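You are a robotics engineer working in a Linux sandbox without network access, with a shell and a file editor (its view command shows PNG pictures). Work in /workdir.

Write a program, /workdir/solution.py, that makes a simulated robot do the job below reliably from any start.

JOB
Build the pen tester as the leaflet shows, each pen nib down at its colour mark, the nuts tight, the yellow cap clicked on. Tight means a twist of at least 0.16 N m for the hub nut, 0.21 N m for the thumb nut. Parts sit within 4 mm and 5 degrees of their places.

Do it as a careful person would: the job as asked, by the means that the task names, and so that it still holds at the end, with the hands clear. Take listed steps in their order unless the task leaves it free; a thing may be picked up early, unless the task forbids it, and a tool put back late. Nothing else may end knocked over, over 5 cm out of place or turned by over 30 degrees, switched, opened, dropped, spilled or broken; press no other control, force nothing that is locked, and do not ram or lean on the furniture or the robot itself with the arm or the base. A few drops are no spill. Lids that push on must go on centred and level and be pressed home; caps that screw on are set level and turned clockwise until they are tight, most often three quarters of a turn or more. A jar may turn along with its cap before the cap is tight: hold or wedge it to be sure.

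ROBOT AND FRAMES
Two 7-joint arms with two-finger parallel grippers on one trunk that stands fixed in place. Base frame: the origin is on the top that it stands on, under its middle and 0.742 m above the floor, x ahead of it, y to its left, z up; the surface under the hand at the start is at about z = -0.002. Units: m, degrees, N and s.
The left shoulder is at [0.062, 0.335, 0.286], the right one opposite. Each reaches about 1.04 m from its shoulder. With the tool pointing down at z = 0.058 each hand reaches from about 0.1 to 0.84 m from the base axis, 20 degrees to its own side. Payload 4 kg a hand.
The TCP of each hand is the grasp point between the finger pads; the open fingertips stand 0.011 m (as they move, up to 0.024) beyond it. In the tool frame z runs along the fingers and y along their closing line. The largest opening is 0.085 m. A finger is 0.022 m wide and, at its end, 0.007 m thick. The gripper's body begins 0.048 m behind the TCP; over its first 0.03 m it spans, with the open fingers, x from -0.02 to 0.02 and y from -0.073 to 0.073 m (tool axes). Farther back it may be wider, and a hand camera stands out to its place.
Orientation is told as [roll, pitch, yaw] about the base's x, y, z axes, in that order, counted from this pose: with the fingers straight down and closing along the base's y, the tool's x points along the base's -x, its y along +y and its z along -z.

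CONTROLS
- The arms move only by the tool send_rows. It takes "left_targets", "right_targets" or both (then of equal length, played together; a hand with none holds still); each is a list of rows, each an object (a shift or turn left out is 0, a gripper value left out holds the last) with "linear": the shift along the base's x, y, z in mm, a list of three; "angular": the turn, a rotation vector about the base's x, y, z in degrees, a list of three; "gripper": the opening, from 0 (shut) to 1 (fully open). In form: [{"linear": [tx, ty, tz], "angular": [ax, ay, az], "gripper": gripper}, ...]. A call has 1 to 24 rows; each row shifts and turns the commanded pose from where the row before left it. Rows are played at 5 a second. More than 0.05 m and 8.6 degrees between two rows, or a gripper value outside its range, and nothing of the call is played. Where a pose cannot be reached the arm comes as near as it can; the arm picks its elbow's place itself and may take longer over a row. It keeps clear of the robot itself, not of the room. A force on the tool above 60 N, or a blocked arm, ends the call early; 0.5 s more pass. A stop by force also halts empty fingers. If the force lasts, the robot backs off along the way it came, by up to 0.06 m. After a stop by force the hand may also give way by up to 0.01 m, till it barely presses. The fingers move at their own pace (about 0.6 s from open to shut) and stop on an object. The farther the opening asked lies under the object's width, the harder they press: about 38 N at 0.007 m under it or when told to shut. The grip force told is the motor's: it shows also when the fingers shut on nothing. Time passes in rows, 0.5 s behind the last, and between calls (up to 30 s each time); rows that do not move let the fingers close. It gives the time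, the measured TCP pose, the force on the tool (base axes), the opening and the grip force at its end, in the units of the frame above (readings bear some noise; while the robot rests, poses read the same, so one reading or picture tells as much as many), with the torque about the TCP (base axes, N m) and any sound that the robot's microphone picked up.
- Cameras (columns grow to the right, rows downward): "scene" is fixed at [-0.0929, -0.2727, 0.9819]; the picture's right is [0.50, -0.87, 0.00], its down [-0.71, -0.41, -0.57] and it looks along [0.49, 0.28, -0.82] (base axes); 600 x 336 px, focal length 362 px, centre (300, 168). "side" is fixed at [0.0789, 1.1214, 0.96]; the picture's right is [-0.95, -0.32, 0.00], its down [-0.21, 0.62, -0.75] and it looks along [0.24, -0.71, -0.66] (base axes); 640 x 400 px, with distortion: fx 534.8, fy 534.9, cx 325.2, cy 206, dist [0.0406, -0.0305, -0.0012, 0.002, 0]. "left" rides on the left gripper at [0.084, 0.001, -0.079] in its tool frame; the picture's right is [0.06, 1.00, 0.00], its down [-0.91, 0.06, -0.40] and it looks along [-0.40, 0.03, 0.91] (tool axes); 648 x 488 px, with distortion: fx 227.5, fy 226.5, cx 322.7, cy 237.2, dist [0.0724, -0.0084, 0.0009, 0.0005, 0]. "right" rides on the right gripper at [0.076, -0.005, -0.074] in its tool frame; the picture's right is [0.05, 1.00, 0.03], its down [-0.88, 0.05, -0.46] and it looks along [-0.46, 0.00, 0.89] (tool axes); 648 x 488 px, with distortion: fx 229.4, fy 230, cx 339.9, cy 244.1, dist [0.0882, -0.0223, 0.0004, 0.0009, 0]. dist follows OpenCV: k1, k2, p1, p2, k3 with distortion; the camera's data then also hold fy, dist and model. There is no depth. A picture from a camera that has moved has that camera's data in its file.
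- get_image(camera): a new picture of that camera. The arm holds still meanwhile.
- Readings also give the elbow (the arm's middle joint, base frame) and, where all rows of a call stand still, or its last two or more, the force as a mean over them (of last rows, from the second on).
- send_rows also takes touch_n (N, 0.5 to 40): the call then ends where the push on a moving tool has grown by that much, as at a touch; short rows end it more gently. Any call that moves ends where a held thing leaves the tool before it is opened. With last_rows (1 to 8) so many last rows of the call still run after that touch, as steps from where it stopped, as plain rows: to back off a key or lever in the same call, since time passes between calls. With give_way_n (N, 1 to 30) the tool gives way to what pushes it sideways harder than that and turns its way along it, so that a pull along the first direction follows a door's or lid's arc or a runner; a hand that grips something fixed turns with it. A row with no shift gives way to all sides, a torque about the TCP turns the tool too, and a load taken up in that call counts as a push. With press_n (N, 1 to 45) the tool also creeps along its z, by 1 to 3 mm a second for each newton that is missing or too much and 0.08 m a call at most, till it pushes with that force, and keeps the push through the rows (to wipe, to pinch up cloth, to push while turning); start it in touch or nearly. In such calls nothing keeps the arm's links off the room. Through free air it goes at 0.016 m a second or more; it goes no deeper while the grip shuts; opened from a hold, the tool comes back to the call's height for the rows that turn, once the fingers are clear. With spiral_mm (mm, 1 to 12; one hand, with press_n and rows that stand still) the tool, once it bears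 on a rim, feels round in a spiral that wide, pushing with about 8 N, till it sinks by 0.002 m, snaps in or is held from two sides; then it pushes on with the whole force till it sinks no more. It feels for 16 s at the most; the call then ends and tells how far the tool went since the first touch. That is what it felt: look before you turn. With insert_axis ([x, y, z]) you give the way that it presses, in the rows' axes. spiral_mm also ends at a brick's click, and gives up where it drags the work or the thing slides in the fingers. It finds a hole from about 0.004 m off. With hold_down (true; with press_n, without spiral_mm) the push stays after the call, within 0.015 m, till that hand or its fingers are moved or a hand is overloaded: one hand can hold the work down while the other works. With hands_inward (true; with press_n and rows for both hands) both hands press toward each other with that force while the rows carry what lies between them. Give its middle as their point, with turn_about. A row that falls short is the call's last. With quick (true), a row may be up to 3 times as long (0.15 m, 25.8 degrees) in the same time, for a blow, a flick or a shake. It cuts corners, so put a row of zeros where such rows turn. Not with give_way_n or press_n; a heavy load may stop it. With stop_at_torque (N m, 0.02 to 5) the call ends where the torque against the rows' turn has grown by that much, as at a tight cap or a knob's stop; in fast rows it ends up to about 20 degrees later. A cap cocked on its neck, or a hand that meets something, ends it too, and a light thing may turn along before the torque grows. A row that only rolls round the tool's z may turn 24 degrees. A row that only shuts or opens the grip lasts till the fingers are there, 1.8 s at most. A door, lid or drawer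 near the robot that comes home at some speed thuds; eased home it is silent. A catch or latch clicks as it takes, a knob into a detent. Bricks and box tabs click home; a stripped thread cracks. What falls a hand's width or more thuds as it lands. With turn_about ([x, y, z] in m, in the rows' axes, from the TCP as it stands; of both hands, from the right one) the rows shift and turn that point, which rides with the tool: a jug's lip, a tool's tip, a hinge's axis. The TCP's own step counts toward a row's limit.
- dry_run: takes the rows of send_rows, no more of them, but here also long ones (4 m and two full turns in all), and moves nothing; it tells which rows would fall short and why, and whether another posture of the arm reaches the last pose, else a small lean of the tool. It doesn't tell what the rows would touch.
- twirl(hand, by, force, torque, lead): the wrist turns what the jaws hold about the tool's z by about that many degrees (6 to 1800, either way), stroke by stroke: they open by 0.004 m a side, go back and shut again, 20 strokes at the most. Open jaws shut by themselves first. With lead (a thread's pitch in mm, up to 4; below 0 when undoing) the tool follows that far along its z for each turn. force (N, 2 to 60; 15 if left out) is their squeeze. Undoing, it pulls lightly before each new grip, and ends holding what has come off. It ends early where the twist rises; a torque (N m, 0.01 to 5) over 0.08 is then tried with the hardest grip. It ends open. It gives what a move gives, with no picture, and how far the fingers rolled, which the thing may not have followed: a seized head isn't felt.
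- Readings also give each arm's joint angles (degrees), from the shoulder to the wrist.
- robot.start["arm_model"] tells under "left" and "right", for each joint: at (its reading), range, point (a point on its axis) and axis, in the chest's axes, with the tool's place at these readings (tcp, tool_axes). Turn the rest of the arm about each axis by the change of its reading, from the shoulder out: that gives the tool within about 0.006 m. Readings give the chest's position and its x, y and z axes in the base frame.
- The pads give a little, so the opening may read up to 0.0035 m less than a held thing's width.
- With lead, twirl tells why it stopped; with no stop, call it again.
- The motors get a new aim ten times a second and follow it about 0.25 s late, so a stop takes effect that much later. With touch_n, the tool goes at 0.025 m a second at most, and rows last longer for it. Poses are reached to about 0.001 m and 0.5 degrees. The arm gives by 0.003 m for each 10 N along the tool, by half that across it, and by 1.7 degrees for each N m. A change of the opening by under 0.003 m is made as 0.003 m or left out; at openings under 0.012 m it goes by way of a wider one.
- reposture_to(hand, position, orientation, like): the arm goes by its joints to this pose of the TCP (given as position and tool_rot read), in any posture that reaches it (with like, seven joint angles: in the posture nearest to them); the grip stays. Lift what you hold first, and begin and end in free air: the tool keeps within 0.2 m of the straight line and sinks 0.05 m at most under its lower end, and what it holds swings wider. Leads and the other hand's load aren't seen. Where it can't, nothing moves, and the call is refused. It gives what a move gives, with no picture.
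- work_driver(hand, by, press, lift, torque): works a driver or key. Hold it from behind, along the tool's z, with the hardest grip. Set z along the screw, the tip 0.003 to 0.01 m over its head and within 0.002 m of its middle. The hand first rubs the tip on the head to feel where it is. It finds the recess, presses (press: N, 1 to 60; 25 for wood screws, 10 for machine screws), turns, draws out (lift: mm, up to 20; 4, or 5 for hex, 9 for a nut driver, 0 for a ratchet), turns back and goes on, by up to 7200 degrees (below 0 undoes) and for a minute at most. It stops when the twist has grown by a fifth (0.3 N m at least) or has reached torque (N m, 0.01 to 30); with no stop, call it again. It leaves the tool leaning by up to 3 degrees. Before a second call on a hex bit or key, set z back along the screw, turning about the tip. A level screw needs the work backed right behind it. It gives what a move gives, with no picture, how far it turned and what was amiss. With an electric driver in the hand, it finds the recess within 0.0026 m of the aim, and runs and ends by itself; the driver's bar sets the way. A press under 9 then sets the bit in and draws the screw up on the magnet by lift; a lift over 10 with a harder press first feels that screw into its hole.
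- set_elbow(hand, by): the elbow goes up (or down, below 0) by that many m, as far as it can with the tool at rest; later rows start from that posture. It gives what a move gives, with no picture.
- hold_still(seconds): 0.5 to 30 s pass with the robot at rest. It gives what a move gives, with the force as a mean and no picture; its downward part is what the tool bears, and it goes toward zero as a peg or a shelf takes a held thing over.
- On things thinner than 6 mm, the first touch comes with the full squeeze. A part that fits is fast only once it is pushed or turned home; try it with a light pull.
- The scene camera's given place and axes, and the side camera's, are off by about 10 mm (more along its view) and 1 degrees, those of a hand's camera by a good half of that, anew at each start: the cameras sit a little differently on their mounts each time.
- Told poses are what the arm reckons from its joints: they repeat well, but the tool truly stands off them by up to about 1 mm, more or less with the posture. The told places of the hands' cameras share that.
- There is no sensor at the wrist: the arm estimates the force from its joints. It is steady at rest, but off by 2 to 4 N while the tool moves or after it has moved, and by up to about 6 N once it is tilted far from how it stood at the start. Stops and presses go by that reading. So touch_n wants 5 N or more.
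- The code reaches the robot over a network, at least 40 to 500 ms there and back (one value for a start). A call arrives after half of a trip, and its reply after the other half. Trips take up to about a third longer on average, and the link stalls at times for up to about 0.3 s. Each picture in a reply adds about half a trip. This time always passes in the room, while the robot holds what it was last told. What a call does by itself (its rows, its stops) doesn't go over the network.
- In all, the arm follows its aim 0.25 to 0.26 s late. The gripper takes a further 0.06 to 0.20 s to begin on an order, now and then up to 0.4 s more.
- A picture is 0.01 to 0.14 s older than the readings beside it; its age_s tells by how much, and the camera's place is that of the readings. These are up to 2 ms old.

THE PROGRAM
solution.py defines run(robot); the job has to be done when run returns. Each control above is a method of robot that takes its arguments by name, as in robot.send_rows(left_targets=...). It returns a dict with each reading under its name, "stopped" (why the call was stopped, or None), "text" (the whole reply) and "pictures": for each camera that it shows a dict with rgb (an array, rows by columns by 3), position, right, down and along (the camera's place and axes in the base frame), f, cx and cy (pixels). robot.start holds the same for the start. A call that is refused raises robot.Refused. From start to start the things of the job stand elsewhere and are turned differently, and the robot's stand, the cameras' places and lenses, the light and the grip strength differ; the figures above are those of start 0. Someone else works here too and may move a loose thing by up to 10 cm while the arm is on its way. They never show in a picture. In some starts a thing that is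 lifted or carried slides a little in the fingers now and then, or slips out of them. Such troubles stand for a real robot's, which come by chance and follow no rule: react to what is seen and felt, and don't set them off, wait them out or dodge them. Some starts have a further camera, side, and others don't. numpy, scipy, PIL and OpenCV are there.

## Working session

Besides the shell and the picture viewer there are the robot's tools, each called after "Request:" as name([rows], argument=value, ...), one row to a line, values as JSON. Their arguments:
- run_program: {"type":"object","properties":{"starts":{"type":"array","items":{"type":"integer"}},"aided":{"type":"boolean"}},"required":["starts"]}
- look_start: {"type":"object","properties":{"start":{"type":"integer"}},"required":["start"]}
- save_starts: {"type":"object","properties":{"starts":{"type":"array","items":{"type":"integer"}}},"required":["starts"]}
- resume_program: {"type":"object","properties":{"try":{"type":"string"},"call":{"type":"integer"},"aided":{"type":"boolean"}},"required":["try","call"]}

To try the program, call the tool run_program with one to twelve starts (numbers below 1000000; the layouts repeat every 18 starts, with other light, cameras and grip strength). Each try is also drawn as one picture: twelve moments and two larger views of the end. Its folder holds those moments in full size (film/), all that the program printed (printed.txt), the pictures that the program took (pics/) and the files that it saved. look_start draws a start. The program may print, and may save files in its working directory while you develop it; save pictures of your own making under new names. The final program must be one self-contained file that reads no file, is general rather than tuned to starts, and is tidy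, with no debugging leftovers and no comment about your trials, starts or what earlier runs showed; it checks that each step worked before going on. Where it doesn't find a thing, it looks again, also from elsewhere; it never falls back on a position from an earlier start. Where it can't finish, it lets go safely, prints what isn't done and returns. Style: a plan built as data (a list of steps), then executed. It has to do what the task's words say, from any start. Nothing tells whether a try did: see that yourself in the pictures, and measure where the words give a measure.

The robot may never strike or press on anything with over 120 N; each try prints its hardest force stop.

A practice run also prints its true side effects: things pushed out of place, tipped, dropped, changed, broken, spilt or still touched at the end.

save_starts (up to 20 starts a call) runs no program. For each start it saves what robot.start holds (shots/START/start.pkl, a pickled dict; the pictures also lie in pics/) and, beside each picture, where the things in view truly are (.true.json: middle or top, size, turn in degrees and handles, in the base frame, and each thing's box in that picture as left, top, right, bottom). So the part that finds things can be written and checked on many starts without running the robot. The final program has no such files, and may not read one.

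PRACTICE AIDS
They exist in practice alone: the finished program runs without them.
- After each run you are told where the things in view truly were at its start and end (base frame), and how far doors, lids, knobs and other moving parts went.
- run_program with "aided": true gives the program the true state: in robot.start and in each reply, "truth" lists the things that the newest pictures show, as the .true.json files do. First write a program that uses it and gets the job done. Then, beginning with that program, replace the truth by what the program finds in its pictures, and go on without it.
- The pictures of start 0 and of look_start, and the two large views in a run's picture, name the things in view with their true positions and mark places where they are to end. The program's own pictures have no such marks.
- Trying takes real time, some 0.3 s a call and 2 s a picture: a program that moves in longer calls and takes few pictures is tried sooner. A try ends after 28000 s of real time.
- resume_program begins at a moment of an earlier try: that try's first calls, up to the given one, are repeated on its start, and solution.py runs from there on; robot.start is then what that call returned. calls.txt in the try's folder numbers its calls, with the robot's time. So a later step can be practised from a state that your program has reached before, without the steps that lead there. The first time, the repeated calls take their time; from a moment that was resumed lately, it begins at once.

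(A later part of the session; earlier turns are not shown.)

```bash
cd /workdir && cat src/20_vision.py src/30_arm.py
```

```text
# ---------------------------------------------------------------------------
# Pictures
# ---------------------------------------------------------------------------

def sample(image, pixels):
    """Interpolated values of an image at an array of [column, row] places."""
    flat = pixels.reshape(-1, 2).astype(np.float32)
    padded = np.concatenate([flat, np.zeros((1024 - len(flat) % 1024, 2), np.float32)]).reshape(-1, 1024, 2)
    values = cv2.remap(image, padded, None, cv2.INTER_LINEAR, borderMode=cv2.BORDER_REPLICATE)
    return values.reshape(-1, *image.shape[2:])[:len(flat)].reshape(pixels.shape[:-1] + image.shape[2:])


class View:
    """A hand camera's picture, with the places of the camera and the tool when it was taken."""

    def __init__(self, picture, arm):
        self.rgb, self.hand, self.fix, self.table_tone = picture["rgb"], arm.hand, arm.camera_fix, arm.table_tone
        self.tcp, self.tool, self.opening = arm.position, arm.axes, arm.opening
        self.focal = np.array([picture["f"], picture.get("fy", picture["f"])], float)
        self.centre = np.array([picture["cx"], picture["cy"]], float)
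        self.dist = np.array(picture.get("dist", np.zeros(5)), float)
        self.told_eye = np.array(picture["position"], float)
        told = np.column_stack([picture["right"], picture["down"], picture["along"]])
        self.told_axes = Rotation.from_matrix(told).as_matrix()

    def place(self, fix):
        """The camera's place and axes with a mounting error (shift, turn) taken out."""
        return self.told_eye + self.told_axes @ fix[:3], self.told_axes @ cv2.Rodrigues(fix[3:])[0]

    @property
    def eye(self):
        return self.place(self.fix)[0]

    def smooth(self):
        return cv2.GaussianBlur(self.rgb.astype(np.float32), (0, 0), 0.7)

    def features(self):
        """Rays (camera axes) and descriptors of small spots that can be recognised elsewhere."""
        sift = cv2.SIFT_create(900, contrastThreshold=0.015, enable_precise_upscale=True)
        spots, codes = sift.detectAndCompute(cv2.cvtColor(self.rgb, cv2.COLOR_RGB2GRAY), None)
        small = [i for i, spot in enumerate(spots) if spot.size < 8]
        if len(small) < 2:
            return None
        return self.rays(np.array([spots[i].pt for i in small])), codes[small]

    def rays(self, pixels):
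        matrix = np.array([[self.focal[0], 0, self.centre[0]], [0, self.focal[1], self.centre[1]], [0, 0, 1]])
        flat = cv2.undistortPointsIter(pixels.reshape(-1, 1, 2), matrix, self.dist, None, None, (3, 30, 1e-9))
        return unit(np.column_stack([flat[:, 0], np.ones(len(flat))]))

    def project(self, points):
        eye, axes = self.place(self.fix)
        local = (points - eye) @ axes
        depth = np.maximum(local[..., 2], 1e-3)
        x, y = np.clip(local[..., 0] / depth, -3, 3), np.clip(local[..., 1] / depth, -3, 3)
        r = np.minimum(x * x + y * y, 2.5)
        k1, k2, p1, p2, k3 = self.dist
        grow = 1 + r * (k1 + r * (k2 + r * k3))
        return self.centre + self.focal * np.stack([x * grow + 2 * p1 * x * y + p2 * (r + 2 * x * x),
                                                    y * grow + p1 * (r + 2 * y * y) + 2 * p2 * x * y], -1)

    def shows(self, points, pixels=None):
        """Which points lie inside the picture and not behind the gripper."""
        pixels = self.project(points) if pixels is None else pixels
        rows, columns = self.rgb.shape[:2]
        seen = ((pixels[..., 0] > 3) & (pixels[..., 0] < columns - 4)
                & (pixels[..., 1] > 3) & (pixels[..., 1] < rows - 4))
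        eye, way = (self.eye - self.tcp) @ self.tool, (points - self.eye) @ self.tool
        for face in (-0.012, 0.012):
            share = (face - eye[0]) / np.minimum(way[..., 0], -1e-6)
            out = np.abs(eye[1] + share * way[..., 1]) - self.opening / 2
            up = tip_depth(self.opening) - eye[2] - share * way[..., 2]
            finger = (up > -0.002) & (out > -0.0015) & ((out < 0.015) | (up > 0.032))
            seen &= ~((share < 1.05) & (finger | (up > 0.06) | ((up > 0.047) & (out > 0.042 - up))))
        return seen

    def tones(self, points):
        """How much brighter, redder and yellower than the table (in logarithms) the points show."""
        return np.log(sample(self.smooth, self.project(points)) + 8) @ TONES - self.table_tone

    def across(self, points, tangents):
        """Pixels of points on edges, and the directions across those edges in the picture."""
        pixels = self.project(points)
        along = unit(self.project(points + 1e-4 * tangents) - pixels)
        return pixels, along[..., ::-1] * [1, -1]

    def edge_score(self, points, tangents):
        """How well outlines (..., point, 3) lie on edges of the picture, from about 0 to 1."""
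        pixels, normal = self.across(points, tangents)
        over, along = (np.linalg.norm(sample(self.smooth, pixels + way) - sample(self.smooth, pixels - way), axis=-1)
                       for way in (0.75 * normal, 0.75 * normal[..., ::-1] * [1, -1]))
        seen = self.shows(points, pixels)
        score = seen * (over - along) / (over + along + 15)
        return score.sum(-1) / np.maximum(seen.sum(-1), 0.6 * seen.shape[-1])

    def find_edges(self, points, tangents, reach):
        """The best edge within `reach` pixels across each point: pixels, normals and weights."""
        pixels, normal = self.across(points, tangents)
        steps = np.arange(-reach - 1, reach + 1.01, 0.5)
        profile = sample(self.smooth, pixels[:, None] + steps[:, None] * normal[:, None])
        slope = np.linalg.norm(profile[:, 2:] - profile[:, :-2], axis=-1)
        before, here, after = slope[:, :-2], slope[:, 1:-1], slope[:, 2:]
        peaks = here * (here >= before) * (here > after)
        best = np.arange(len(points)), np.argmax(np.sqrt(peaks) * np.exp(-0.5 * (steps[2:-2] / reach) ** 2), 1)
        bend = np.minimum(before - 2 * here + after, -1e-6)[best]
        offset = steps[2:-2][best[1]] + np.clip(0.25 * (before - after)[best] / bend, -0.5, 0.5)
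        weight = peaks[best] ** 2 / (peaks[best] ** 2 + 100) * self.shows(points, pixels)
        return pixels + offset[:, None] * normal, normal, weight


def circle(centre, radius, axes=None, count=48):
    """Points and tangents of a circle, level unless axes are given."""
    axes = np.eye(3) if axes is None else axes
    angles = np.linspace(0, 360, count, endpoint=False)
    return centre + radius * heading(angles) @ axes.T, heading(angles + 90) @ axes.T


def segment(a, b, count=24):
    return a + np.linspace(0.04, 0.96, count)[:, None] * (b - a), np.tile(unit(b - a), (count, 1))


def joined(outlines):
    return tuple(np.concatenate(arrays) for arrays in zip(*outlines))


def rectangle(centre, axes, length, width):
    corners = centre + np.array([[1, 1, 0], [-1, 1, 0], [-1, -1, 0], [1, -1, 0]]) * [length / 2, width / 2, 0] @ axes.T
    return joined(segment(a, b, count) for a, b, count in zip(corners, np.roll(corners, -1, 0), (48, 24, 48, 24)))


def hidden(eye, points, solids):
    """Which points the solids hide from the eye(s)."""
    way = eye - points
    trail = points + np.linspace(0.03, 0.75, 25).reshape(-1, *[1] * way.ndim) ** 1.5 * way
    covered = np.zeros(way.shape[:-1], bool)
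    beads = trail.reshape(len(trail), -1, 3)
    middles = beads.mean(1)
    spread = np.linalg.norm(beads - middles[:, None], axis=-1).max(1)
    for solid in solids:
        near = solid.distance(middles) < spread
        if near.any():
            covered |= solid.distance(trail[near]).min(0) < 0
    return covered


def fit_outline(views, outline, guess, spread, reaches=(4, 2, 1.5), solids=()):
    """Fit outline(parameters, eye) -> (points, tangents) to the pictures' edges.

    `spread` tells how far each parameter may be from its guess. Returns the parameters and the
    share of the visible outline that lies on edges.
    """
    guess, spread = np.array(guess, float), np.array(spread, float)
    clear = [~hidden(view.eye, outline(guess, view.eye)[0], solids) for view in views]
    x, unity = np.zeros(len(guess)), np.eye(len(guess))
    for reach in reaches:
        edges = [view.find_edges(*outline(guess + x * spread, view.eye), reach) for view in views]
        weight = np.concatenate([edge[2] * free for edge, free in zip(edges, clear)])

        def misses(at):
            return np.concatenate([((view.project(outline(guess + at * spread, view.eye)[0]) - pixels) * normal).sum(1)
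                                   for view, (pixels, normal, _) in zip(views, edges)])

        miss = misses(x)
        slopes = np.column_stack([(misses(x + 0.01 * e) - miss) / 0.01 for e in unity])
        step = np.zeros(len(x))
        for soft in np.geomspace(reach, 0.4, 6):
            trust = weight / (1 + ((miss + slopes @ step) / soft) ** 2)
            step = -np.linalg.solve(slopes.T * trust @ slopes + unity, slopes.T @ (trust * miss) + x)
        x += step
    seen = sum((view.shows(outline(guess + x * spread, view.eye)[0]) & free).sum() for view, free in zip(views, clear))
    return guess + x * spread, (weight * (np.abs(misses(x)) < 0.8)).sum() / max(seen, 0.4 * len(clear[0]))


def match_spots(views):
    """Spots that two views share: the two views' numbers and the ray in each camera's axes."""
    found = []
    for (i, a), (j, b) in itertools.combinations(enumerate(views), 2):
        if a.features is None or b.features is None or np.linalg.norm(a.told_eye - b.told_eye) < 0.04:
            continue
        pairs = [(m.queryIdx, m.trainIdx) for m, rival in cv2.BFMatcher().knnMatch(a.features[1], b.features[1], 2)
                 if m.distance < 0.75 * rival.distance]
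        first, second = np.array(pairs, int).reshape(-1, 2).T
        ray_a, ray_b = a.features[0][first], b.features[0][second]
        spots, gap, angle = meet(a.told_eye, ray_a @ a.told_axes.T, b.told_eye, ray_b @ b.told_axes.T)
        good = ((np.abs(gap) < 0.03) & (angle > 0.12) & (np.abs(spots[:, 2] - 0.13) < 0.2)
                & a.shows(spots) & b.shows(spots))
        found.append((np.full(good.sum(), i), np.full(good.sum(), j), ray_a[good], ray_b[good]))
    return joined(found)


def meet(eye_a, ray_a, eye_b, ray_b):
    """Where pairs of rays pass nearest, the gap between them there, and the sine of their angle."""
    normal = np.cross(ray_a, ray_b)
    angle = np.maximum(np.linalg.norm(normal, axis=-1), 1e-6)
    apart = eye_b - eye_a
    far = (np.cross(apart, ray_b) * normal).sum(-1) / angle ** 2
    return eye_a + far[:, None] * ray_a, (apart * normal).sum(-1) / angle, angle


def calibrate(views):
    """Find both cameras' mounting errors from shared spots. Returns the spots' places."""
    first, second, ray_a, ray_b = match_spots(views)
    slots = {hand: slice(6 * n, 6 * n + 6) for n, hand in enumerate(SIDE)}

    def sights(x):
        eyes, axes = map(np.array, zip(*(view.place(x[slots[view.hand]]) for view in views)))
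        return (eyes[first], np.einsum("nij,nj->ni", axes[first], ray_a),
                eyes[second], np.einsum("nij,nj->ni", axes[second], ray_b))

    def misses(x, soft):
        gap = meet(*sights(x))[1] / soft
        return np.concatenate([np.sign(gap) * np.sqrt(np.log1p(gap * gap)) * soft / 0.001, x / 0.008])

    x = np.zeros(12)
    for soft in (0.01, 0.003, 0.001):
        x = least_squares(misses, x, args=(soft,), x_scale=1e-3, ftol=1e-4).x
    for view in views:
        view.fix[:] = x[slots[view.hand]]
    spots, gap, angle = meet(*sights(x))
    return spots[(np.abs(gap) < 0.0012) & (angle > 0.2)]


def balance(views):
    """Find the table's colour in each camera from the ground before the robot."""
    ground = Grid((0.25, 0), (0.2, 0.45), 0.03).cells(0.0)
    for hand in SIDE:
        own = [view for view in views if view.hand == hand]
        own[0].table_tone += np.median(np.concatenate([view.tones(ground)[view.shows(ground)] for view in own]), 0)


class Grid:
    """A level patch of the room, cut into cells, into which pictures are redrawn as seen from above."""

    def __init__(self, centre, half, step, axes=None):
        self.centre, self.step = np.array([centre[0], centre[1], 0.0]), step
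        self.axes = np.eye(3) if axes is None else axes
        self.size = tuple(8 * math.ceil(reach / step / 4) for reach in half)

    def points(self, columns, rows, z):
        x, y = (columns - (self.size[0] - 1) / 2) * self.step, (rows - (self.size[1] - 1) / 2) * self.step
        return self.centre + np.stack([x, y, 0 * x + z], -1) @ self.axes.T

    def cells(self, z, every=1):
        return self.points(*np.meshgrid(*(np.arange((every - 1) / 2, n, every) for n in self.size)), z)

    def redraw(self, view, z):
        """The picture laid onto the plane at height z, and its pixels per metre (0 where it shows nothing)."""
        points = self.cells(z, 4)
        pixels, way = view.project(points), view.eye - points
        detail = view.shows(points, pixels) * view.focal[0] * np.maximum(way[..., 2], 0) / (way ** 2).sum(-1)
        pixels, detail = (cv2.resize(a.astype(np.float32), self.size) for a in (pixels, detail))
        return cv2.remap(view.smooth, pixels, None, cv2.INTER_LINEAR, borderMode=cv2.BORDER_REPLICATE), detail

    def tones(self, views, z):
        """The median tones of all views at each cell."""
        layers = []
        for view in views:
            image, detail = self.redraw(view, z)
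            layers.append(np.where(detail[..., None] > 50, np.log(image + 8) @ TONES - view.table_tone, np.inf))
        layers = np.sort(layers, 0)
        middle = np.take_along_axis(layers, np.isfinite(layers).sum(0)[None] // 2, 0)[0]
        return np.where(np.isfinite(middle), middle, 0).astype(np.float32)

    def edges(self, view, z):
        """The spectrum of the edge directions on the plane at height z, taken as complex doubled angles."""
        image, detail = self.redraw(view, z)
        image = cv2.GaussianBlur(image, (0, 0), 0.6)
        dx, dy = (cv2.Scharr(image, -1, *order, scale=1 / 32) for order in ((1, 0), (0, 1)))
        xx, yy, xy = (np.einsum("ijk,ijk->ij", a, b) for a, b in ((dx, dx), (dy, dy), (dx, dy)))
        return fft.fft2((xx - yy + 2j * xy) * (detail > 50) / (xx + yy + 30))

    def matches(self, edges, points, tangents):
        """How well an outline about the origin fits the edge directions when moved to each cell."""
        columns, rows = ((points @ self.axes)[:, :2] / self.step).round().astype(int).T
        doubled = -((tangents @ self.axes)[:, :2] @ [1, 1j]) ** 2
        kernel = np.zeros(edges.shape, np.complex64)
        np.add.at(kernel, (rows, columns), doubled / np.abs(doubled).sum())
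        return fft.ifft2(edges * fft.fft2(kernel).conj()).real
# ---------------------------------------------------------------------------
# Moving one arm
# ---------------------------------------------------------------------------

class Setback(Exception):
    """An action did not work; the step may be tried again."""


class Impasse(Setback):
    """Something stands in the job's way that another try will hardly mend."""


class Refusal(Setback):
    """The robot refused a call, and nothing moved."""


def straight(a, b, step=0.015, turn=6.0):
    """Poses on the straight way from a (left out) to b."""
    way = np.array(b, float) - a
    way[3] = wrap(way[3])
    count = max(1, math.ceil(max(np.linalg.norm(way[:3]) / step, np.linalg.norm(way[3:]) / turn)))
    return a + np.linspace(0, 1, count + 1)[1:, None] * way


def to_polar(hand, pose):
    """A pose as seen from the shoulder: bearing, radius, height, the wrist's twist and tilt."""
    out = pose[:3] - SHOULDER[hand]
    twist = wrap(pose[3] - bearing(out) - 180)
    joint = -SIDE[hand] * posture(hand, pose)[0][6]
    return np.array([bearing(out), np.hypot(*out[:2]), pose[2], joint + wrap(twist - joint), pose[4]])


def from_polar(hand, polar):
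    poses = np.array(polar, float)
    poses[..., 3] = wrap(poses[..., 3] + poses[..., 0] + 180)
    poses[..., :2] = (SHOULDER[hand] + poses[..., 1:2] * heading(poses[..., 0]))[..., :2]
    return poses


def swing(hand, stops, fineness=1):
    """Poses through the given polar stops, close enough together to be played as rows."""
    poses = []
    for a, b in itertools.pairwise(np.array(stops, float)):
        way = b - a
        length = math.hypot(math.radians(way[0]) * max(a[1], b[1]), way[1], way[2])
        turn = max(math.hypot(way[0] + way[3], way[4]), abs(way[0]), abs(way[3]))
        count = max(not poses, math.ceil(fineness * max(length / 0.035, turn / 8.0) - 1e-6))
        poses.append(from_polar(hand, a + np.linspace(0, 1, count + 1)[1:, None] * way))
    return np.concatenate(poses)


class Way:
    """The search for a route of one arm from one pose to another."""

    SPAN = np.array([40, 0.2, 0.2, 90, 25])

    def __init__(self, hand, start, goal, balls, solids):
        self.hand, self.balls, self.solids, self.ends = hand, balls, solids, np.array([start, goal])
        self.first, self.last = to_polar(hand, start), to_polar(hand, goal)
        self.end_gaps = clearance(*arm_balls(hand, self.ends, balls), solids)
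        self.least_slack = min(0.0, posture(hand, self.ends)[3].min()) - 1.0

    def clear(self, stops, share):
        """Whether the stops can be passed with that share of the travel gap, or less near a tight end."""
        poses = swing(self.hand, stops, 3)
        if posture(self.hand, poses)[3].min() < self.least_slack:
            return False
        away = np.linalg.norm((poses[:, None] - self.ends)[..., :3], axis=-1)
        near_ends = self.end_gaps - (1 - 0.8 * share) * np.abs(self.end_gaps) + 0.1 * share * away - 0.0005
        gaps = clearance(*arm_balls(self.hand, poses, self.balls), self.solids, TRAVEL_GAP)
        return (gaps >= np.minimum(share * TRAVEL_GAP, near_ends.min(1))).all()

    def plain(self, lowest):
        """The lowest clear route that goes up, across at `lowest` or higher, and down."""
        for share, height in itertools.product((1.0, 0.5), np.arange(lowest, max(0.47, lowest + 0.01), 0.03)):
            up, over = (np.array([*p[:2], max(p[2], height), *p[3:]]) for p in (self.first, self.last))
            vias = [[], [[*up[:3], *over[3:]]], [[*over[:3], *up[3:]]]]
            vias += [[[p[0], radius, *p[2:4], 0] for p in (up, over)] for radius in (0.3, 0.42) if share < 1]
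            for via in vias:
                if self.clear(stops := [self.first, up, *via, over, self.last], share):
                    return swing(self.hand, stops)
        return None

    def winding(self):
        """A route out of tight corners, from two random trees that grow toward each other."""
        rng, trees = np.random.default_rng(0), ([[self.first]], [[self.last]])

        def nearest(tree, stop):
            return tree[np.linalg.norm(([path[-1] for path in tree] - stop) / self.SPAN, axis=1).argmin()]

        for side in 800 * (0, 1):
            aim = rng.uniform(np.minimum(self.first, self.last) - self.SPAN,
                              np.maximum(self.first, self.last) + self.SPAN)
            path = nearest(trees[side], aim)
            stop = path[-1] + self.SPAN * unit((aim - path[-1]) / self.SPAN * (rng.random(5) < 0.6)) * rng.uniform(0.05, 0.6)
            if self.clear([path[-1], stop], 0.5):
                trees[side].append([*path, stop])
                rest = nearest(trees[1 - side], stop)
                if self.clear([stop, rest[-1]], 0.5):
                    return swing(self.hand, self.shortened([*path, stop, *rest[::-1]][::1 - 2 * side]))
        return None

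    def shortened(self, stops):
        if len(stops) < 3:
            return stops
        skip = next((n for n in range(len(stops) - 1, 1, -1) if self.clear([stops[0], stops[n]], 0.5)), 1)
        return [stops[0], *self.shortened(stops[skip:])]


class Arm:
    """One arm. `pose` is where it was last told to be, `held` the part in its fingers, in the tool frame."""

    def __init__(self, robot, hand):
        self.robot, self.hand, self.reply = robot, hand, robot.start
        self.camera_fix, self.table_tone = np.zeros(6), np.zeros(3, np.float32)
        self.held, self.heard = None, []
        self.resync()

    def read(self, name):
        return np.array(self.reply[f"{self.hand}_{name}"], float)

    @property
    def position(self):
        return self.read("position")

    @property
    def axes(self):
        return Rotation.from_euler("xyz", self.read("tool_rot"), degrees=True).as_matrix() @ TOOL_DOWN

    @property
    def opening(self):
        return float(self.read("grip_width"))

    def balls(self):
        return np.concatenate([hand_balls(self.opening), *([self.held.balls()] if self.held else [])])

    def to_room(self, part):
        return part.put(self.position + self.axes @ part.top, self.axes @ part.axes)

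    def to_tool(self, part):
        return part.put((part.top - self.position) @ self.axes, self.axes.T @ part.axes)

    def spans(self, width):
        """Whether the fingers stand as they do on a part of that width."""
        return -0.0045 < self.opening - width < 0.003

    def resync(self):
        """Take the measured pose for the commanded one, as after a call that stopped by itself."""
        _, tilt, yaw = self.read("tool_rot")
        self.pose, self.aim_axes = np.array([*self.position, yaw, tilt]), self.axes

    def call(self, name, **arguments):
        try:
            self.reply = getattr(self.robot, name)(**arguments)
        except self.robot.Refused as refusal:
            raise Refusal(f"{name} was refused: {refusal}") from None
        self.heard.append(str(self.reply.get("heard")))
        if self.held and self.opening < self.held.width - 0.005:
            self.resync()
            raise Setback(f"the {self.held.kind} slipped out of the fingers")

    def send(self, rows, **options):
        self.call("send_rows", **{f"{self.hand}_targets": rows}, **options)

    def rows_to(self, poses):
        """Rows in whole tenths of a millimetre, which is as finely as the robot takes them."""
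        places = (1000 * np.concatenate([self.pose[None, :3], poses[:, :3]])).round(1)
        rows, aim = [], Rotation.from_matrix(self.aim_axes)
        for shift, axes in zip(np.diff(places, axis=0), tool_axes(poses)):
            turn = (Rotation.from_matrix(axes) * aim.inv()).as_rotvec(degrees=True).round(2)
            aim = Rotation.from_rotvec(turn, degrees=True) * aim
            rows.append({"linear": shift.round(1).tolist(), "angular": turn.tolist()})
        return rows

    def play(self, poses, opening=None, **options):
        """Go through the poses. False if the arm was stopped or fell short."""
        for first in range(0, len(poses), 24):
            part = poses[first:first + 24]
            rows = self.rows_to(part)
            if opening is not None and first == 0:
                rows[0]["gripper"] = min(1.0, opening / FULL_OPENING)
            self.send(rows, **options)
            if not self.arrived(part[-1]):
                return False
        return True

    def arrived(self, pose):
        if self.reply["stopped"] or np.linalg.norm(self.position - pose[:3]) > 0.006:
            self.resync()
            return False
        self.pose, self.aim_axes = pose.copy(), tool_axes(pose)
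        return True

    def line(self, pose, step=0.015, **options):
        return self.play(straight(self.pose, pose, step), **options)

    def glide(self, pose, step=0.01):
        """Go straight to a pose in free air, where the measured pose shows what is commanded."""
        self.line(pose, step)
        self.resync()

    def set_opening(self, opening):
        self.send([{"gripper": min(1.0, opening / FULL_OPENING)}])

    def press(self, force, **options):
        self.send([{}] * 5, press_n=force, insert_axis=[0.0, 0.0, -1.0], **options)
        self.resync()

    def let_go(self, width):
        self.held = None
        self.set_opening(max(self.opening + 0.004, width + 0.01))
        self.glide(backed(self.pose, APPROACH))

    def raise_elbow(self, solids, leeway):
        """Turning swings the elbow out. Past the leeway, put it back up if the hand has room to sway meanwhile."""
        (joints, elbow, _, slack), now = posture(self.hand, self.pose), self.read("joint angles")
        if slack <= 0 or (np.abs(joints - now).max() < 30 and np.linalg.norm(elbow - self.read("elbow")) < leeway):
            return
        gaps = clearance(*swayed_balls(self.hand, self.pose, now, self.balls()), solids)
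        if gaps.min() > np.clip(0.7 * gaps[0], 0.007, 0.015):
            with contextlib.suppress(Refusal):
                self.call("reposture_to", hand=self.hand, position=self.pose[:3].tolist(), like=joints.tolist(),
                          orientation=[0.0, float(self.pose[4]), float(wrap(self.pose[3]))])
                if not self.arrived(self.pose):
                    raise Setback("the arm was stopped on its way")

    def follow(self, route, solids, opening=None):
        """Go along a route in legs so short that the elbow cannot stray into anything."""
        route = np.array([self.pose, *route])
        room = elbow_room(self.hand, route, solids)
        turns = np.abs(wrap(np.diff(posture(self.hand, route)[0][:, [0, 6]], axis=0))).sum(1).cumsum()
        legs = math.ceil(ELBOW_STRAY * turns[-1] / (0.7 * room) + 1e-6)
        for leg in filter(len, np.split(route, 1 + np.searchsorted(turns, np.arange(1, legs) * turns[-1] / legs))):
            self.raise_elbow(solids, room - ELBOW_STRAY * turns[-1] / legs)
            if not self.play(leg, opening):
                raise Setback("the arm was stopped on its way")
            if np.linalg.norm(self.position - self.pose[:3]) > 0.002:
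                self.resync()
        self.raise_elbow(solids, room)

    def picture(self):
        view = View(self.robot.get_image(camera=self.hand)["pictures"][self.hand], self); view.n = REC.n; return view  # DEV
        return View(self.robot.get_image(camera=self.hand)["pictures"][self.hand], self)
```

```bash
cd /workdir && cat src/40_bench.py src/45_search.py 
```

```text
# ---------------------------------------------------------------------------
# The workplace
# ---------------------------------------------------------------------------

def largest_patch(mask, least_width):
    mask = cv2.morphologyEx(mask.astype(np.uint8), cv2.MORPH_OPEN,
                            cv2.getStructuringElement(cv2.MORPH_ELLIPSE, (least_width, least_width)))
    count, labels, sizes, _ = cv2.connectedComponentsWithStats(mask)
    return labels == (1 + sizes[1:, cv2.CC_STAT_AREA].argmax() if count > 1 else 1)


def like_table(tones):
    return (np.abs(tones[..., 1]) < 0.1) & (np.abs(tones[..., 2] - 0.05) < 0.14) & (tones[..., 0] != 0)


class Bench:
    """What is known of the table, the tester's base, the leaflet and the parts."""

    def __init__(self, views):
        spots = calibrate(views)
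        balance(views)
        self.find_base(views)
        self.leaflet = self.find_leaflet(views, spots)
        if (self.leaflet[0].centre - self.origin) @ self.axes[:, 1] < 0:
            self.axes = self.axes @ turned(180)
        self.table = self.find_table(views)
        self.rack, self.missing, self.loose, self.built, self.places, self.seat = [], [], [], {}, {}, None

    def at(self, x, y, z=0.0):
        """A point given in the kit's nominal measures from the middle of the base's top."""
        return self.origin + self.axes @ [x, y, z] * self.scale

    @property
    def level(self):
        return self.origin[2] - BASE_SIZE[2] * self.scale

    def find_base(self, views):
        grid = Grid((0.35, 0), (0.5, 0.9), 0.004)
        blueness = -grid.tones(views, BASE_SIZE[2])[..., 1:].sum(-1)
        cells = grid.cells(BASE_SIZE[2])[largest_patch(blueness > 0.75 * cv2.blur(blueness, (31, 31)).max(), 17)]
        (x, y), (length, width), yaw = cv2.minAreaRect(cells[:, :2].astype(np.float32))
        guess = [x, y, BASE_SIZE[2] - 0.005, yaw + 90 * (length < width), (length + width + 0.006) / BASE_SIZE[:2].sum()]
        found, quality = fit_outline(views, lambda p, eye: rectangle(p[:3], turned(p[3]), *BASE_SIZE[:2] * p[4]),
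                                     guess, [0.005, 0.005, 0.005, 2, 0.02], (5, 3, 2, 1.5))
        if quality < 0.2 or abs(found[4] - 1) > 0.15:
            raise Setback("the tester's base was not found")
        self.origin, self.axes, self.scale = found[:3], turned(found[3]), found[4]

    def measure_base(self, views, height=None):
        """Take the base's exact place and size from close pictures of its pins and, if known, its top's height."""
        def pins(p):
            return {place: Part("shaft" if place == "shaft" else "stud", p[4], p[:3] + turned(p[3]) @ pin * p[4])
                    for place, pin in PINS.items()}

        def rim(p, eye):
            return rectangle(p[:3], turned(p[3]), *BASE_SIZE[:2] * p[4])

        def tips(p, eye):
            return joined(edges for pin in pins(p).values() for edges in (pin.face(), pin.sides(eye)))

        found = [*self.origin[:2], height or self.origin[2], bearing(self.axes[:, 0]), self.scale]
        spread = [0.002, 0.002, 1e-6 if height else 0.003, 0.5, 0.01]
        for outline in (rim, tips):
            found, quality = fit_outline(views, outline, found, spread, (4, 3, 2, 1.5, 1))
        print('   base quality', quality)  # DEV
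        if quality < 0.25:
            raise Setback("the pins on the base were not found")
        self.origin, self.axes, self.scale, self.places = found[:3], turned(found[3]), found[4], pins(found)
        self.table.centre[2] = self.level - self.table.half[2]

    def find_leaflet(self, views, spots):
        """The leaflet with its stand, from the sloping plane that its printed spots lie in."""
        spots = spots[spots[:, 2] > self.level + 0.02]
        if len(spots) < 20:
            raise Setback("the leaflet was not found")
        a, b, c = np.random.default_rng(0).choice(spots, (3, 300))
        normals = unit(np.cross(b - a, c - a))
        near = np.abs(np.einsum("pij,pj->pi", spots - a[:, None], normals)) < 0.004
        spots = spots[near[np.argmax(near.sum(1) * (np.abs(np.abs(normals[:, 2]) - 0.5) < 0.35))]]
        middle = np.median(spots, 0)
        normal = np.linalg.svd(spots - spots.mean(0), full_matrices=False)[2][2]
        normal *= np.sign(normal[2])
        middle += normal * ((spots.mean(0) - middle) @ normal)
        across = unit(np.cross(UP, normal))
        axes = np.column_stack([across, np.cross(normal, across), normal])
        foot = middle - axes[:, 1] * (middle[2] - self.level) / axes[2, 1]
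        offsets = np.arange(-0.5, 0.5, 0.004)
        strip = foot + offsets[:, None, None] * across + np.linspace(0.01, 0.05, 6)[:, None] * axes[:, 1]
        votes = sum((view.shows(strip) * (1 - 2 * like_table(view.tones(strip)))).sum(1) for view in views)
        total = np.cumsum(np.where(votes > 0, 1, -4))
        half = len(offsets) // 2
        left, right = offsets[total[:half].argmin()], offsets[half + total[half:].argmax()] + 0.004
        length = (right - left) / math.sqrt(2) + 0.01
        if not 0.2 < length < 0.45:
            raise Setback("the leaflet's outline is unclear")
        return [Solid(foot + axes @ [(left + right) / 2, length / 2, -depth * length / 2],
                      ((right - left) / 2, share * length / 2, depth * length / 2), 0, axes)
                for share, depth in ((1.0, 0.2), (0.75, 0.5), (0.4, 0.85))]

    def find_table(self, views):
        grid = Grid(self.origin, (1.2, 0.8), 0.005, self.axes)
        bare = largest_patch(like_table(grid.tones(views, self.level)), 5)
        ends = [np.flatnonzero(bare.sum(axis) > 0.2 * bare.sum(axis).max())[[0, -1]] for axis in (0, 1)]
        low, high = grid.points(*ends, self.level - 0.5)
        return Solid((low + high) / 2, (high - low) @ self.axes / 2 + 0.5 * UP, 0, self.axes)

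    def find_rack(self):
        pens = [part.top for part in self.loose if part.kind == "pen" and not part.lies]
        if len(pens) == 3 and not self.rack:
            centre = [*np.mean(pens, 0)[:2], self.level]
            self.rack = [Solid(centre, self.scale * np.array(half), 0, self.axes) for half in RACK_HALVES]

    def base(self):
        return Solid(self.at(0, 0, -BASE_SIZE[2] / 2), BASE_SIZE * self.scale / 2, 0, self.axes)

    def pins(self):
        return [Solid.rod(self.at(x, y), self.at(x, y, z), 0.0034 * self.scale) for x, y, z in PINS.values()]

    def fixtures(self):
        """All that stays where it is. Walls are taken to stand behind the table and near its ends."""
        (length, depth, _), centre = self.table.half, self.table.centre
        walls = [Solid(centre + self.axes @ place, (1, 1, 2), 0, self.axes)
                 for place in ((0, depth + 1.005, 0), (length + 1.2, 0, 0), (-length - 1.2, 0, 0))]
        lugs = Solid(self.at(0, 0, -BASE_SIZE[2]), (BASE_SIZE[0] * self.scale / 2 + 0.024, 0.012, 0.007), 0, self.axes)
        return [*walls, self.base(), lugs, *self.pins(), *self.leaflet, *self.rack, *stand_solids()]

    def solids(self, *left_out):
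        return self.fixtures() + [solid for part in (*self.loose, *self.built.values())
                                  if not any(map(part.same, left_out)) for solid in part.solids()]

    def mouth(self, place):
        """The uppermost thing at a place of the tester, on which the next part there is centred."""
        return max([self.places[place], *(part for (at, _), part in self.built.items() if at == place)],
                   key=lambda part: part.top[2])

    def rise(self, part):
        """How far the part has to go up to be clear of what it sits on or in."""
        tops = [solid.ceiling for solid in self.solids(part) if solid.distance(part.core()).min() < 0]
        return max([part.lowest, *tops]) - part.lowest + HOVER

    def rests(self, part, leans, near):
        """Ways to set the part down at roomy places of the table, not far from a point."""
        solids, cells, rests = self.solids(part), self.free_cells(0.03), []
        room = np.min([solid.distance(cells) for solid in solids] + [-0.6 * self.table.distance(cells - 0.5 * UP)], 0)
        merit = np.minimum(room, 0.1) * (cells[:, 0] > 0.1) - 0.1 * np.linalg.norm(cells - near, axis=1)
        for _ in range(10):
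            cell = cells[merit.argmax()]
            merit[np.linalg.norm(cells - cell, axis=1) < 0.12] = -1
            rests += [part.resting(np.array([*cell[:2], self.level]), yaw, lean) for lean in leans
                      for yaw in range(0, 360, 30 if lean % 180 or part.kind == "bridge" else 360)]
        return [rest for rest in rests if clearance(rest.balls()[:, :3], rest.balls()[:, 3], solids) > 0.015]

    def supports(self, part):
        """The level faces on which the part may come to rest."""
        studs = Solid(self.at(0, 0, PINS["left stud"][2]) - 0.001 * UP, (0.13, 0.025, 0.001), 0, self.axes)
        wide = [other for other in (*self.loose, *self.built.values()) if other.kind in ("plate", "bridge")]
        return [self.table, self.base(), *(other.solids()[-1] for other in wide)] + [studs] * (part.kind == "bridge")

    def take(self, part):
        self.loose = [other for other in self.loose if not other.same(part)]

    def accept(self, part, place):
        """Enter the part as fitted if it sits at the seat that is to be filled."""
        off, proud = part.top - self.seat.top, part.shape.proud
        if part.fallen or np.hypot(*off[:2]) > 0.005 + 2 * part.shape.sway or not -0.005 - proud < off[2] < 0.0035:
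            return False
        self.take(part)
        self.built[place, part.kind], self.seat = part if proud else part.moved(-off * UP), None
        return True

    def lose(self, part):
        """Note that the part is no longer where it was thought to be."""
        self.take(part)
        self.missing.append(part)

    def ground(self, height=0.0):
        return Solid((0, 0, self.level + height - 1), (3, 3, 1))

    def free_cells(self, step=0.04):
        """Places on the table that no fixture covers and that an arm may reach."""
        cells = Grid(self.table.centre, self.table.half[:2], step, self.axes).cells(self.level + 0.015).reshape(-1, 3)
        reach = np.min([np.linalg.norm((cells - shoulder)[:, :2], axis=1) for shoulder in SHOULDER.values()], 0)
        return cells[(self.table.distance(cells - 0.1 * UP) < -0.01) & (reach < 0.82)
                     & (np.min([solid.distance(cells) for solid in self.fixtures()], 0) > 0.012)]
# ---------------------------------------------------------------------------
# Finding parts in pictures
# ---------------------------------------------------------------------------

def sightings(views, model, lean, level):
    """Places where one of the pictures may show the model resting at that lean on that level, best first."""
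    first = model.resting(level * UP, 0, lean)
    reach = BRIDGE_LENGTH / 2 if model.kind == "bridge" else first.lies * max(model.height / 2, 0.015)
    shapes = [model.resting(level * UP, yaw, lean) for yaw in np.linspace(0, 360, 1 + int(1400 * reach), endpoint=False)]
    z = first.middle[2] if first.lies else level + model.height
    outlines = [shape.in_sight((z + 0.3) * UP, shape.lies) for shape in shapes]
    found = []
    for view in views:
        half = np.clip(0.38, 1.1 * (view.eye[2] - z), 1.8 * (view.eye[2] - z))
        if half < 0.05:
            continue
        grid = Grid(view.eye, (half, half), half / (127 if reach > 0.03 else 255))
        edges = grid.edges(view, z)
        scores = np.array([grid.matches(edges, *outline) for outline in outlines])
        best = scores.max(0)
        for row, column in np.argwhere((best == cv2.dilate(best, np.ones((15, 15)))) & (best > 0.17)):
            shape = shapes[scores[:, row, column].argmax()]
            found.append((best[row, column], shape.moved(grid.points(column, row, 0.0)), view))
    scores, places = np.array([item[0] for item in found]), np.array([item[1].middle for item in found])

    def backing(item):
        return item[0] + np.sort(scores[np.linalg.norm(places - item[1].middle, axis=1) < 0.004])[-2:].sum()

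    return [item[1:] for item in sorted(found, key=backing, reverse=True)[:1000]]


def confirmed(sighted, views, support, solids, most=24, rise=0.0002):
    """The sightings over the support that hold up in further pictures, as (likeness, part)."""
    tried, found = [], []
    for part, view in sighted:
        if (len(tried) == most or any(np.linalg.norm(part.top - top) < 0.005 for top in tried)
                or support.distance(np.array([*part.middle[:2], support.centre[2]])) > 0
                or not part.has_room(solids) or part.likeness([view]) < 0.15):
            continue
        tried.append(part.top)
        best = part.best_views(views, solids)
        if len(best) > 1:
            turn = 0.1 * (part.lies or part.kind == "bridge")
            part = part.nudged(best, (0.003, 0.003, 0), solids=solids) if part.lies else part
            part = part.fitted(best, [0.002, 0.002, rise, 0, 0, turn], solids=solids)
            wrong = part.reversed_in(part.best_views(views, solids, 8 if part.lies else 3))
            found.append((part.likeness(best, solids), part.flipped() if wrong else part))
        else:
            found.append((min(SURE, 0.7 * part.likeness(best, solids)), part))
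    return found


def barrels(view, colour):
    """The eye and the rays to both ends of each long patch of that colour, which print may cut in two."""
    mask = colour_is(np.log(view.smooth + 8) @ TONES - view.table_tone, colour).astype(np.uint8)
    blobs = cv2.findContours(cv2.morphologyEx(mask, cv2.MORPH_OPEN, None), cv2.RETR_EXTERNAL, cv2.CHAIN_APPROX_SIMPLE)[0]
    for pair in itertools.combinations_with_replacement(sorted(blobs, key=cv2.contourArea)[-5:], 2):
        centre, sides, turn = cv2.minAreaRect(np.concatenate(pair))
        if 3 * min(sides) < max(sides) < 11 * min(sides):
            along = max(sides) / 2 * heading(turn + 90 * (sides[0] < sides[1]))[:2]
            yield view.eye, view.rays(np.array([centre - along, centre + along])) @ view.place(view.fix)[1].T


def toppled_pens(views, model, solids):
    """The pen at any slant, from where two pictures show the ends of its barrel, as (likeness, part)."""
    start, end = model.scale * np.array(BARREL)
    patches, guesses, found = [patch for view in views[-30:] for patch in barrels(view, model.colour)], [], []
    for (first, (eye, rays)), way in itertools.product(itertools.combinations(patches, 2), (1, -1)):
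        ends, gaps, angles = meet(*first, eye, rays[::way])
        miss = np.abs(gaps).sum() + abs(np.linalg.norm(ends[0] - ends[1]) - end + start)
        if angles.min() > 0.2 and miss < 0.015:
            guesses.append((miss, ends))
    for _, ends in sorted(guesses, key=lambda guess: guess[0])[:6]:
        for axis in unit(ends - ends[::-1]):
            pen = model.along(ends.mean(0) + axis * (start + end) / 2, axis)
            best = pen.best_views(views, solids, 4)
            if len(best) > 1:
                pen = pen.fitted(best, [0.003] * 3 + [0.05] * 3, solids=solids, reaches=(6, 4, 3, 2, 1.5, 1))
                axis = unit(pen.axes[:, 2] * [1, 1, abs(pen.lean - 90) > 4])
                found.append((pen.likeness(best, solids), pen.along(pen.middle + axis * pen.height / 2, axis)))
    return found


def propped_up(views, model, bench, solids):
    """The plate or the bridge leaning on something, from its hub or its holes at any height, as (likeness, part)."""
    views = sorted(views, key=lambda view: np.linalg.norm(view.eye - model.top))[:10]
    ring, seen, rings = Part("hub" if model.kind == "plate" else "hole", model.scale, model.top), [], []
    for level in bench.level + np.arange(0.01, 0.14, 0.008):
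        seen += confirmed(sightings(views, ring, 0, level)[:80], views, bench.table, solids, 8, 0.004)
    for likeness, part in sorted(seen, key=lambda item: -item[0]):
        if likeness > SURE / 2 and all(np.linalg.norm(part.top - top) > 0.008 for top in rings):
            rings.append(part.top)
    ticks, guesses, found = np.radians(np.arange(-36, 37, 3)), [], []
    if model.kind == "plate":
        guesses = [[model.put(top, np.eye(3)).moved(0, (x, y, 0)) for x in ticks for y in ticks] for top in rings[:4]]
    else:
        holes = itertools.combinations([x * model.scale for x, _ in BRIDGE_HOLES[1:4]], 2)
        for (first, second), (a, b) in itertools.product(holes, itertools.permutations(rings[:16], 2)):
            if abs(np.linalg.norm(b - a) - second + first) < 0.003:
                way = unit(b - a)
                bridge = model.put(a - first * way, turned(bearing(way), -math.degrees(math.asin(way[2]))))
                guesses.append([bridge.moved(0, roll * way) for roll in ticks])
    for parts in guesses:
        best = parts[len(parts) // 2].best_views(views, solids, 4)
        if len(best) > 1:
            part = max(parts, key=lambda part: sum(view.edge_score(*part.outline(view.eye, False)) for view in best))
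            part = part.fitted(best, [0.002] * 3 + [0.05] * 3, solids=solids, reaches=(5, 3, 2, 1.5, 1))
            found.append((part.likeness(best, solids),
                          part.along(part.top, part.axes[:, 2]) if model.kind == "plate" else part))
    return found


def on_its_pin(seat, rise, views, solids):
    """The part at its seat or caught up to `rise` over it, as (likeness, part)."""
    low, best = -seat.shape.proud - 0.002, seat.best_views(views, solids)
    if len(best) < 2:
        return []
    aside = 0.002 + seat.shape.sway
    part = seat.moved((rise + low) / 2 * UP).nudged(best, (aside, aside, (rise - low) / 2), solids=solids)
    return [(part.likeness(best, solids), part)]


def find_parts(bench, views, fallen, sure=SURE):
    """Enter the missing parts that the pictures show, standing or `fallen` as well. Returns the doubtful ones."""
    solids, found = bench.solids(), []
    for model in {part.name: part for part in bench.missing}.values():
        if model.kind == "pen":
            found += confirmed(sightings(views, model, 0, bench.level + RACK_FLOOR * bench.scale), views,
                               bench.table, [solid for solid in solids if solid not in bench.rack])
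            found += toppled_pens(views, model, solids) if fallen else []
        for support, lean in itertools.product(bench.supports(model) if fallen else [bench.table], model.leans(fallen)):
            found += confirmed(sightings(views, model, lean, support.ceiling), views, support, solids)
        if bench.seat and bench.seat.name == model.name:
            found += on_its_pin(bench.seat, bench.rise(bench.seat) - HOVER, views, solids)
        plain = any(likeness > 1.5 * SURE and part.name == model.name for likeness, part in found)
        if fallen and not plain and model.kind in ("plate", "bridge"):
            found += propped_up(views, model, bench, solids)
    entered, doubtful = [], []
    for likeness, part in sorted(found, key=lambda item: -item[0] * (0.85 if item[1].lean > 150 else 1)):
        wanted = [model for model in bench.missing if model.name == part.name]
        if likeness > 0.25: print('   cand', part.name, round(likeness, 2), part.middle, round(part.lean), bool(wanted), part.has_room(entered))  # DEV
        if likeness > SURE / 2 and wanted and part.has_room(entered):
            entered += part.solids()
            if likeness > min(sure, 0.82 * SURE if part.lies else SURE):
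                bench.missing.remove(min(wanted, key=lambda model: np.linalg.norm(model.top - part.top)))
                bench.loose.append(part)
            else:
                doubtful.append(part)
    bench.find_rack()
    return doubtful
```

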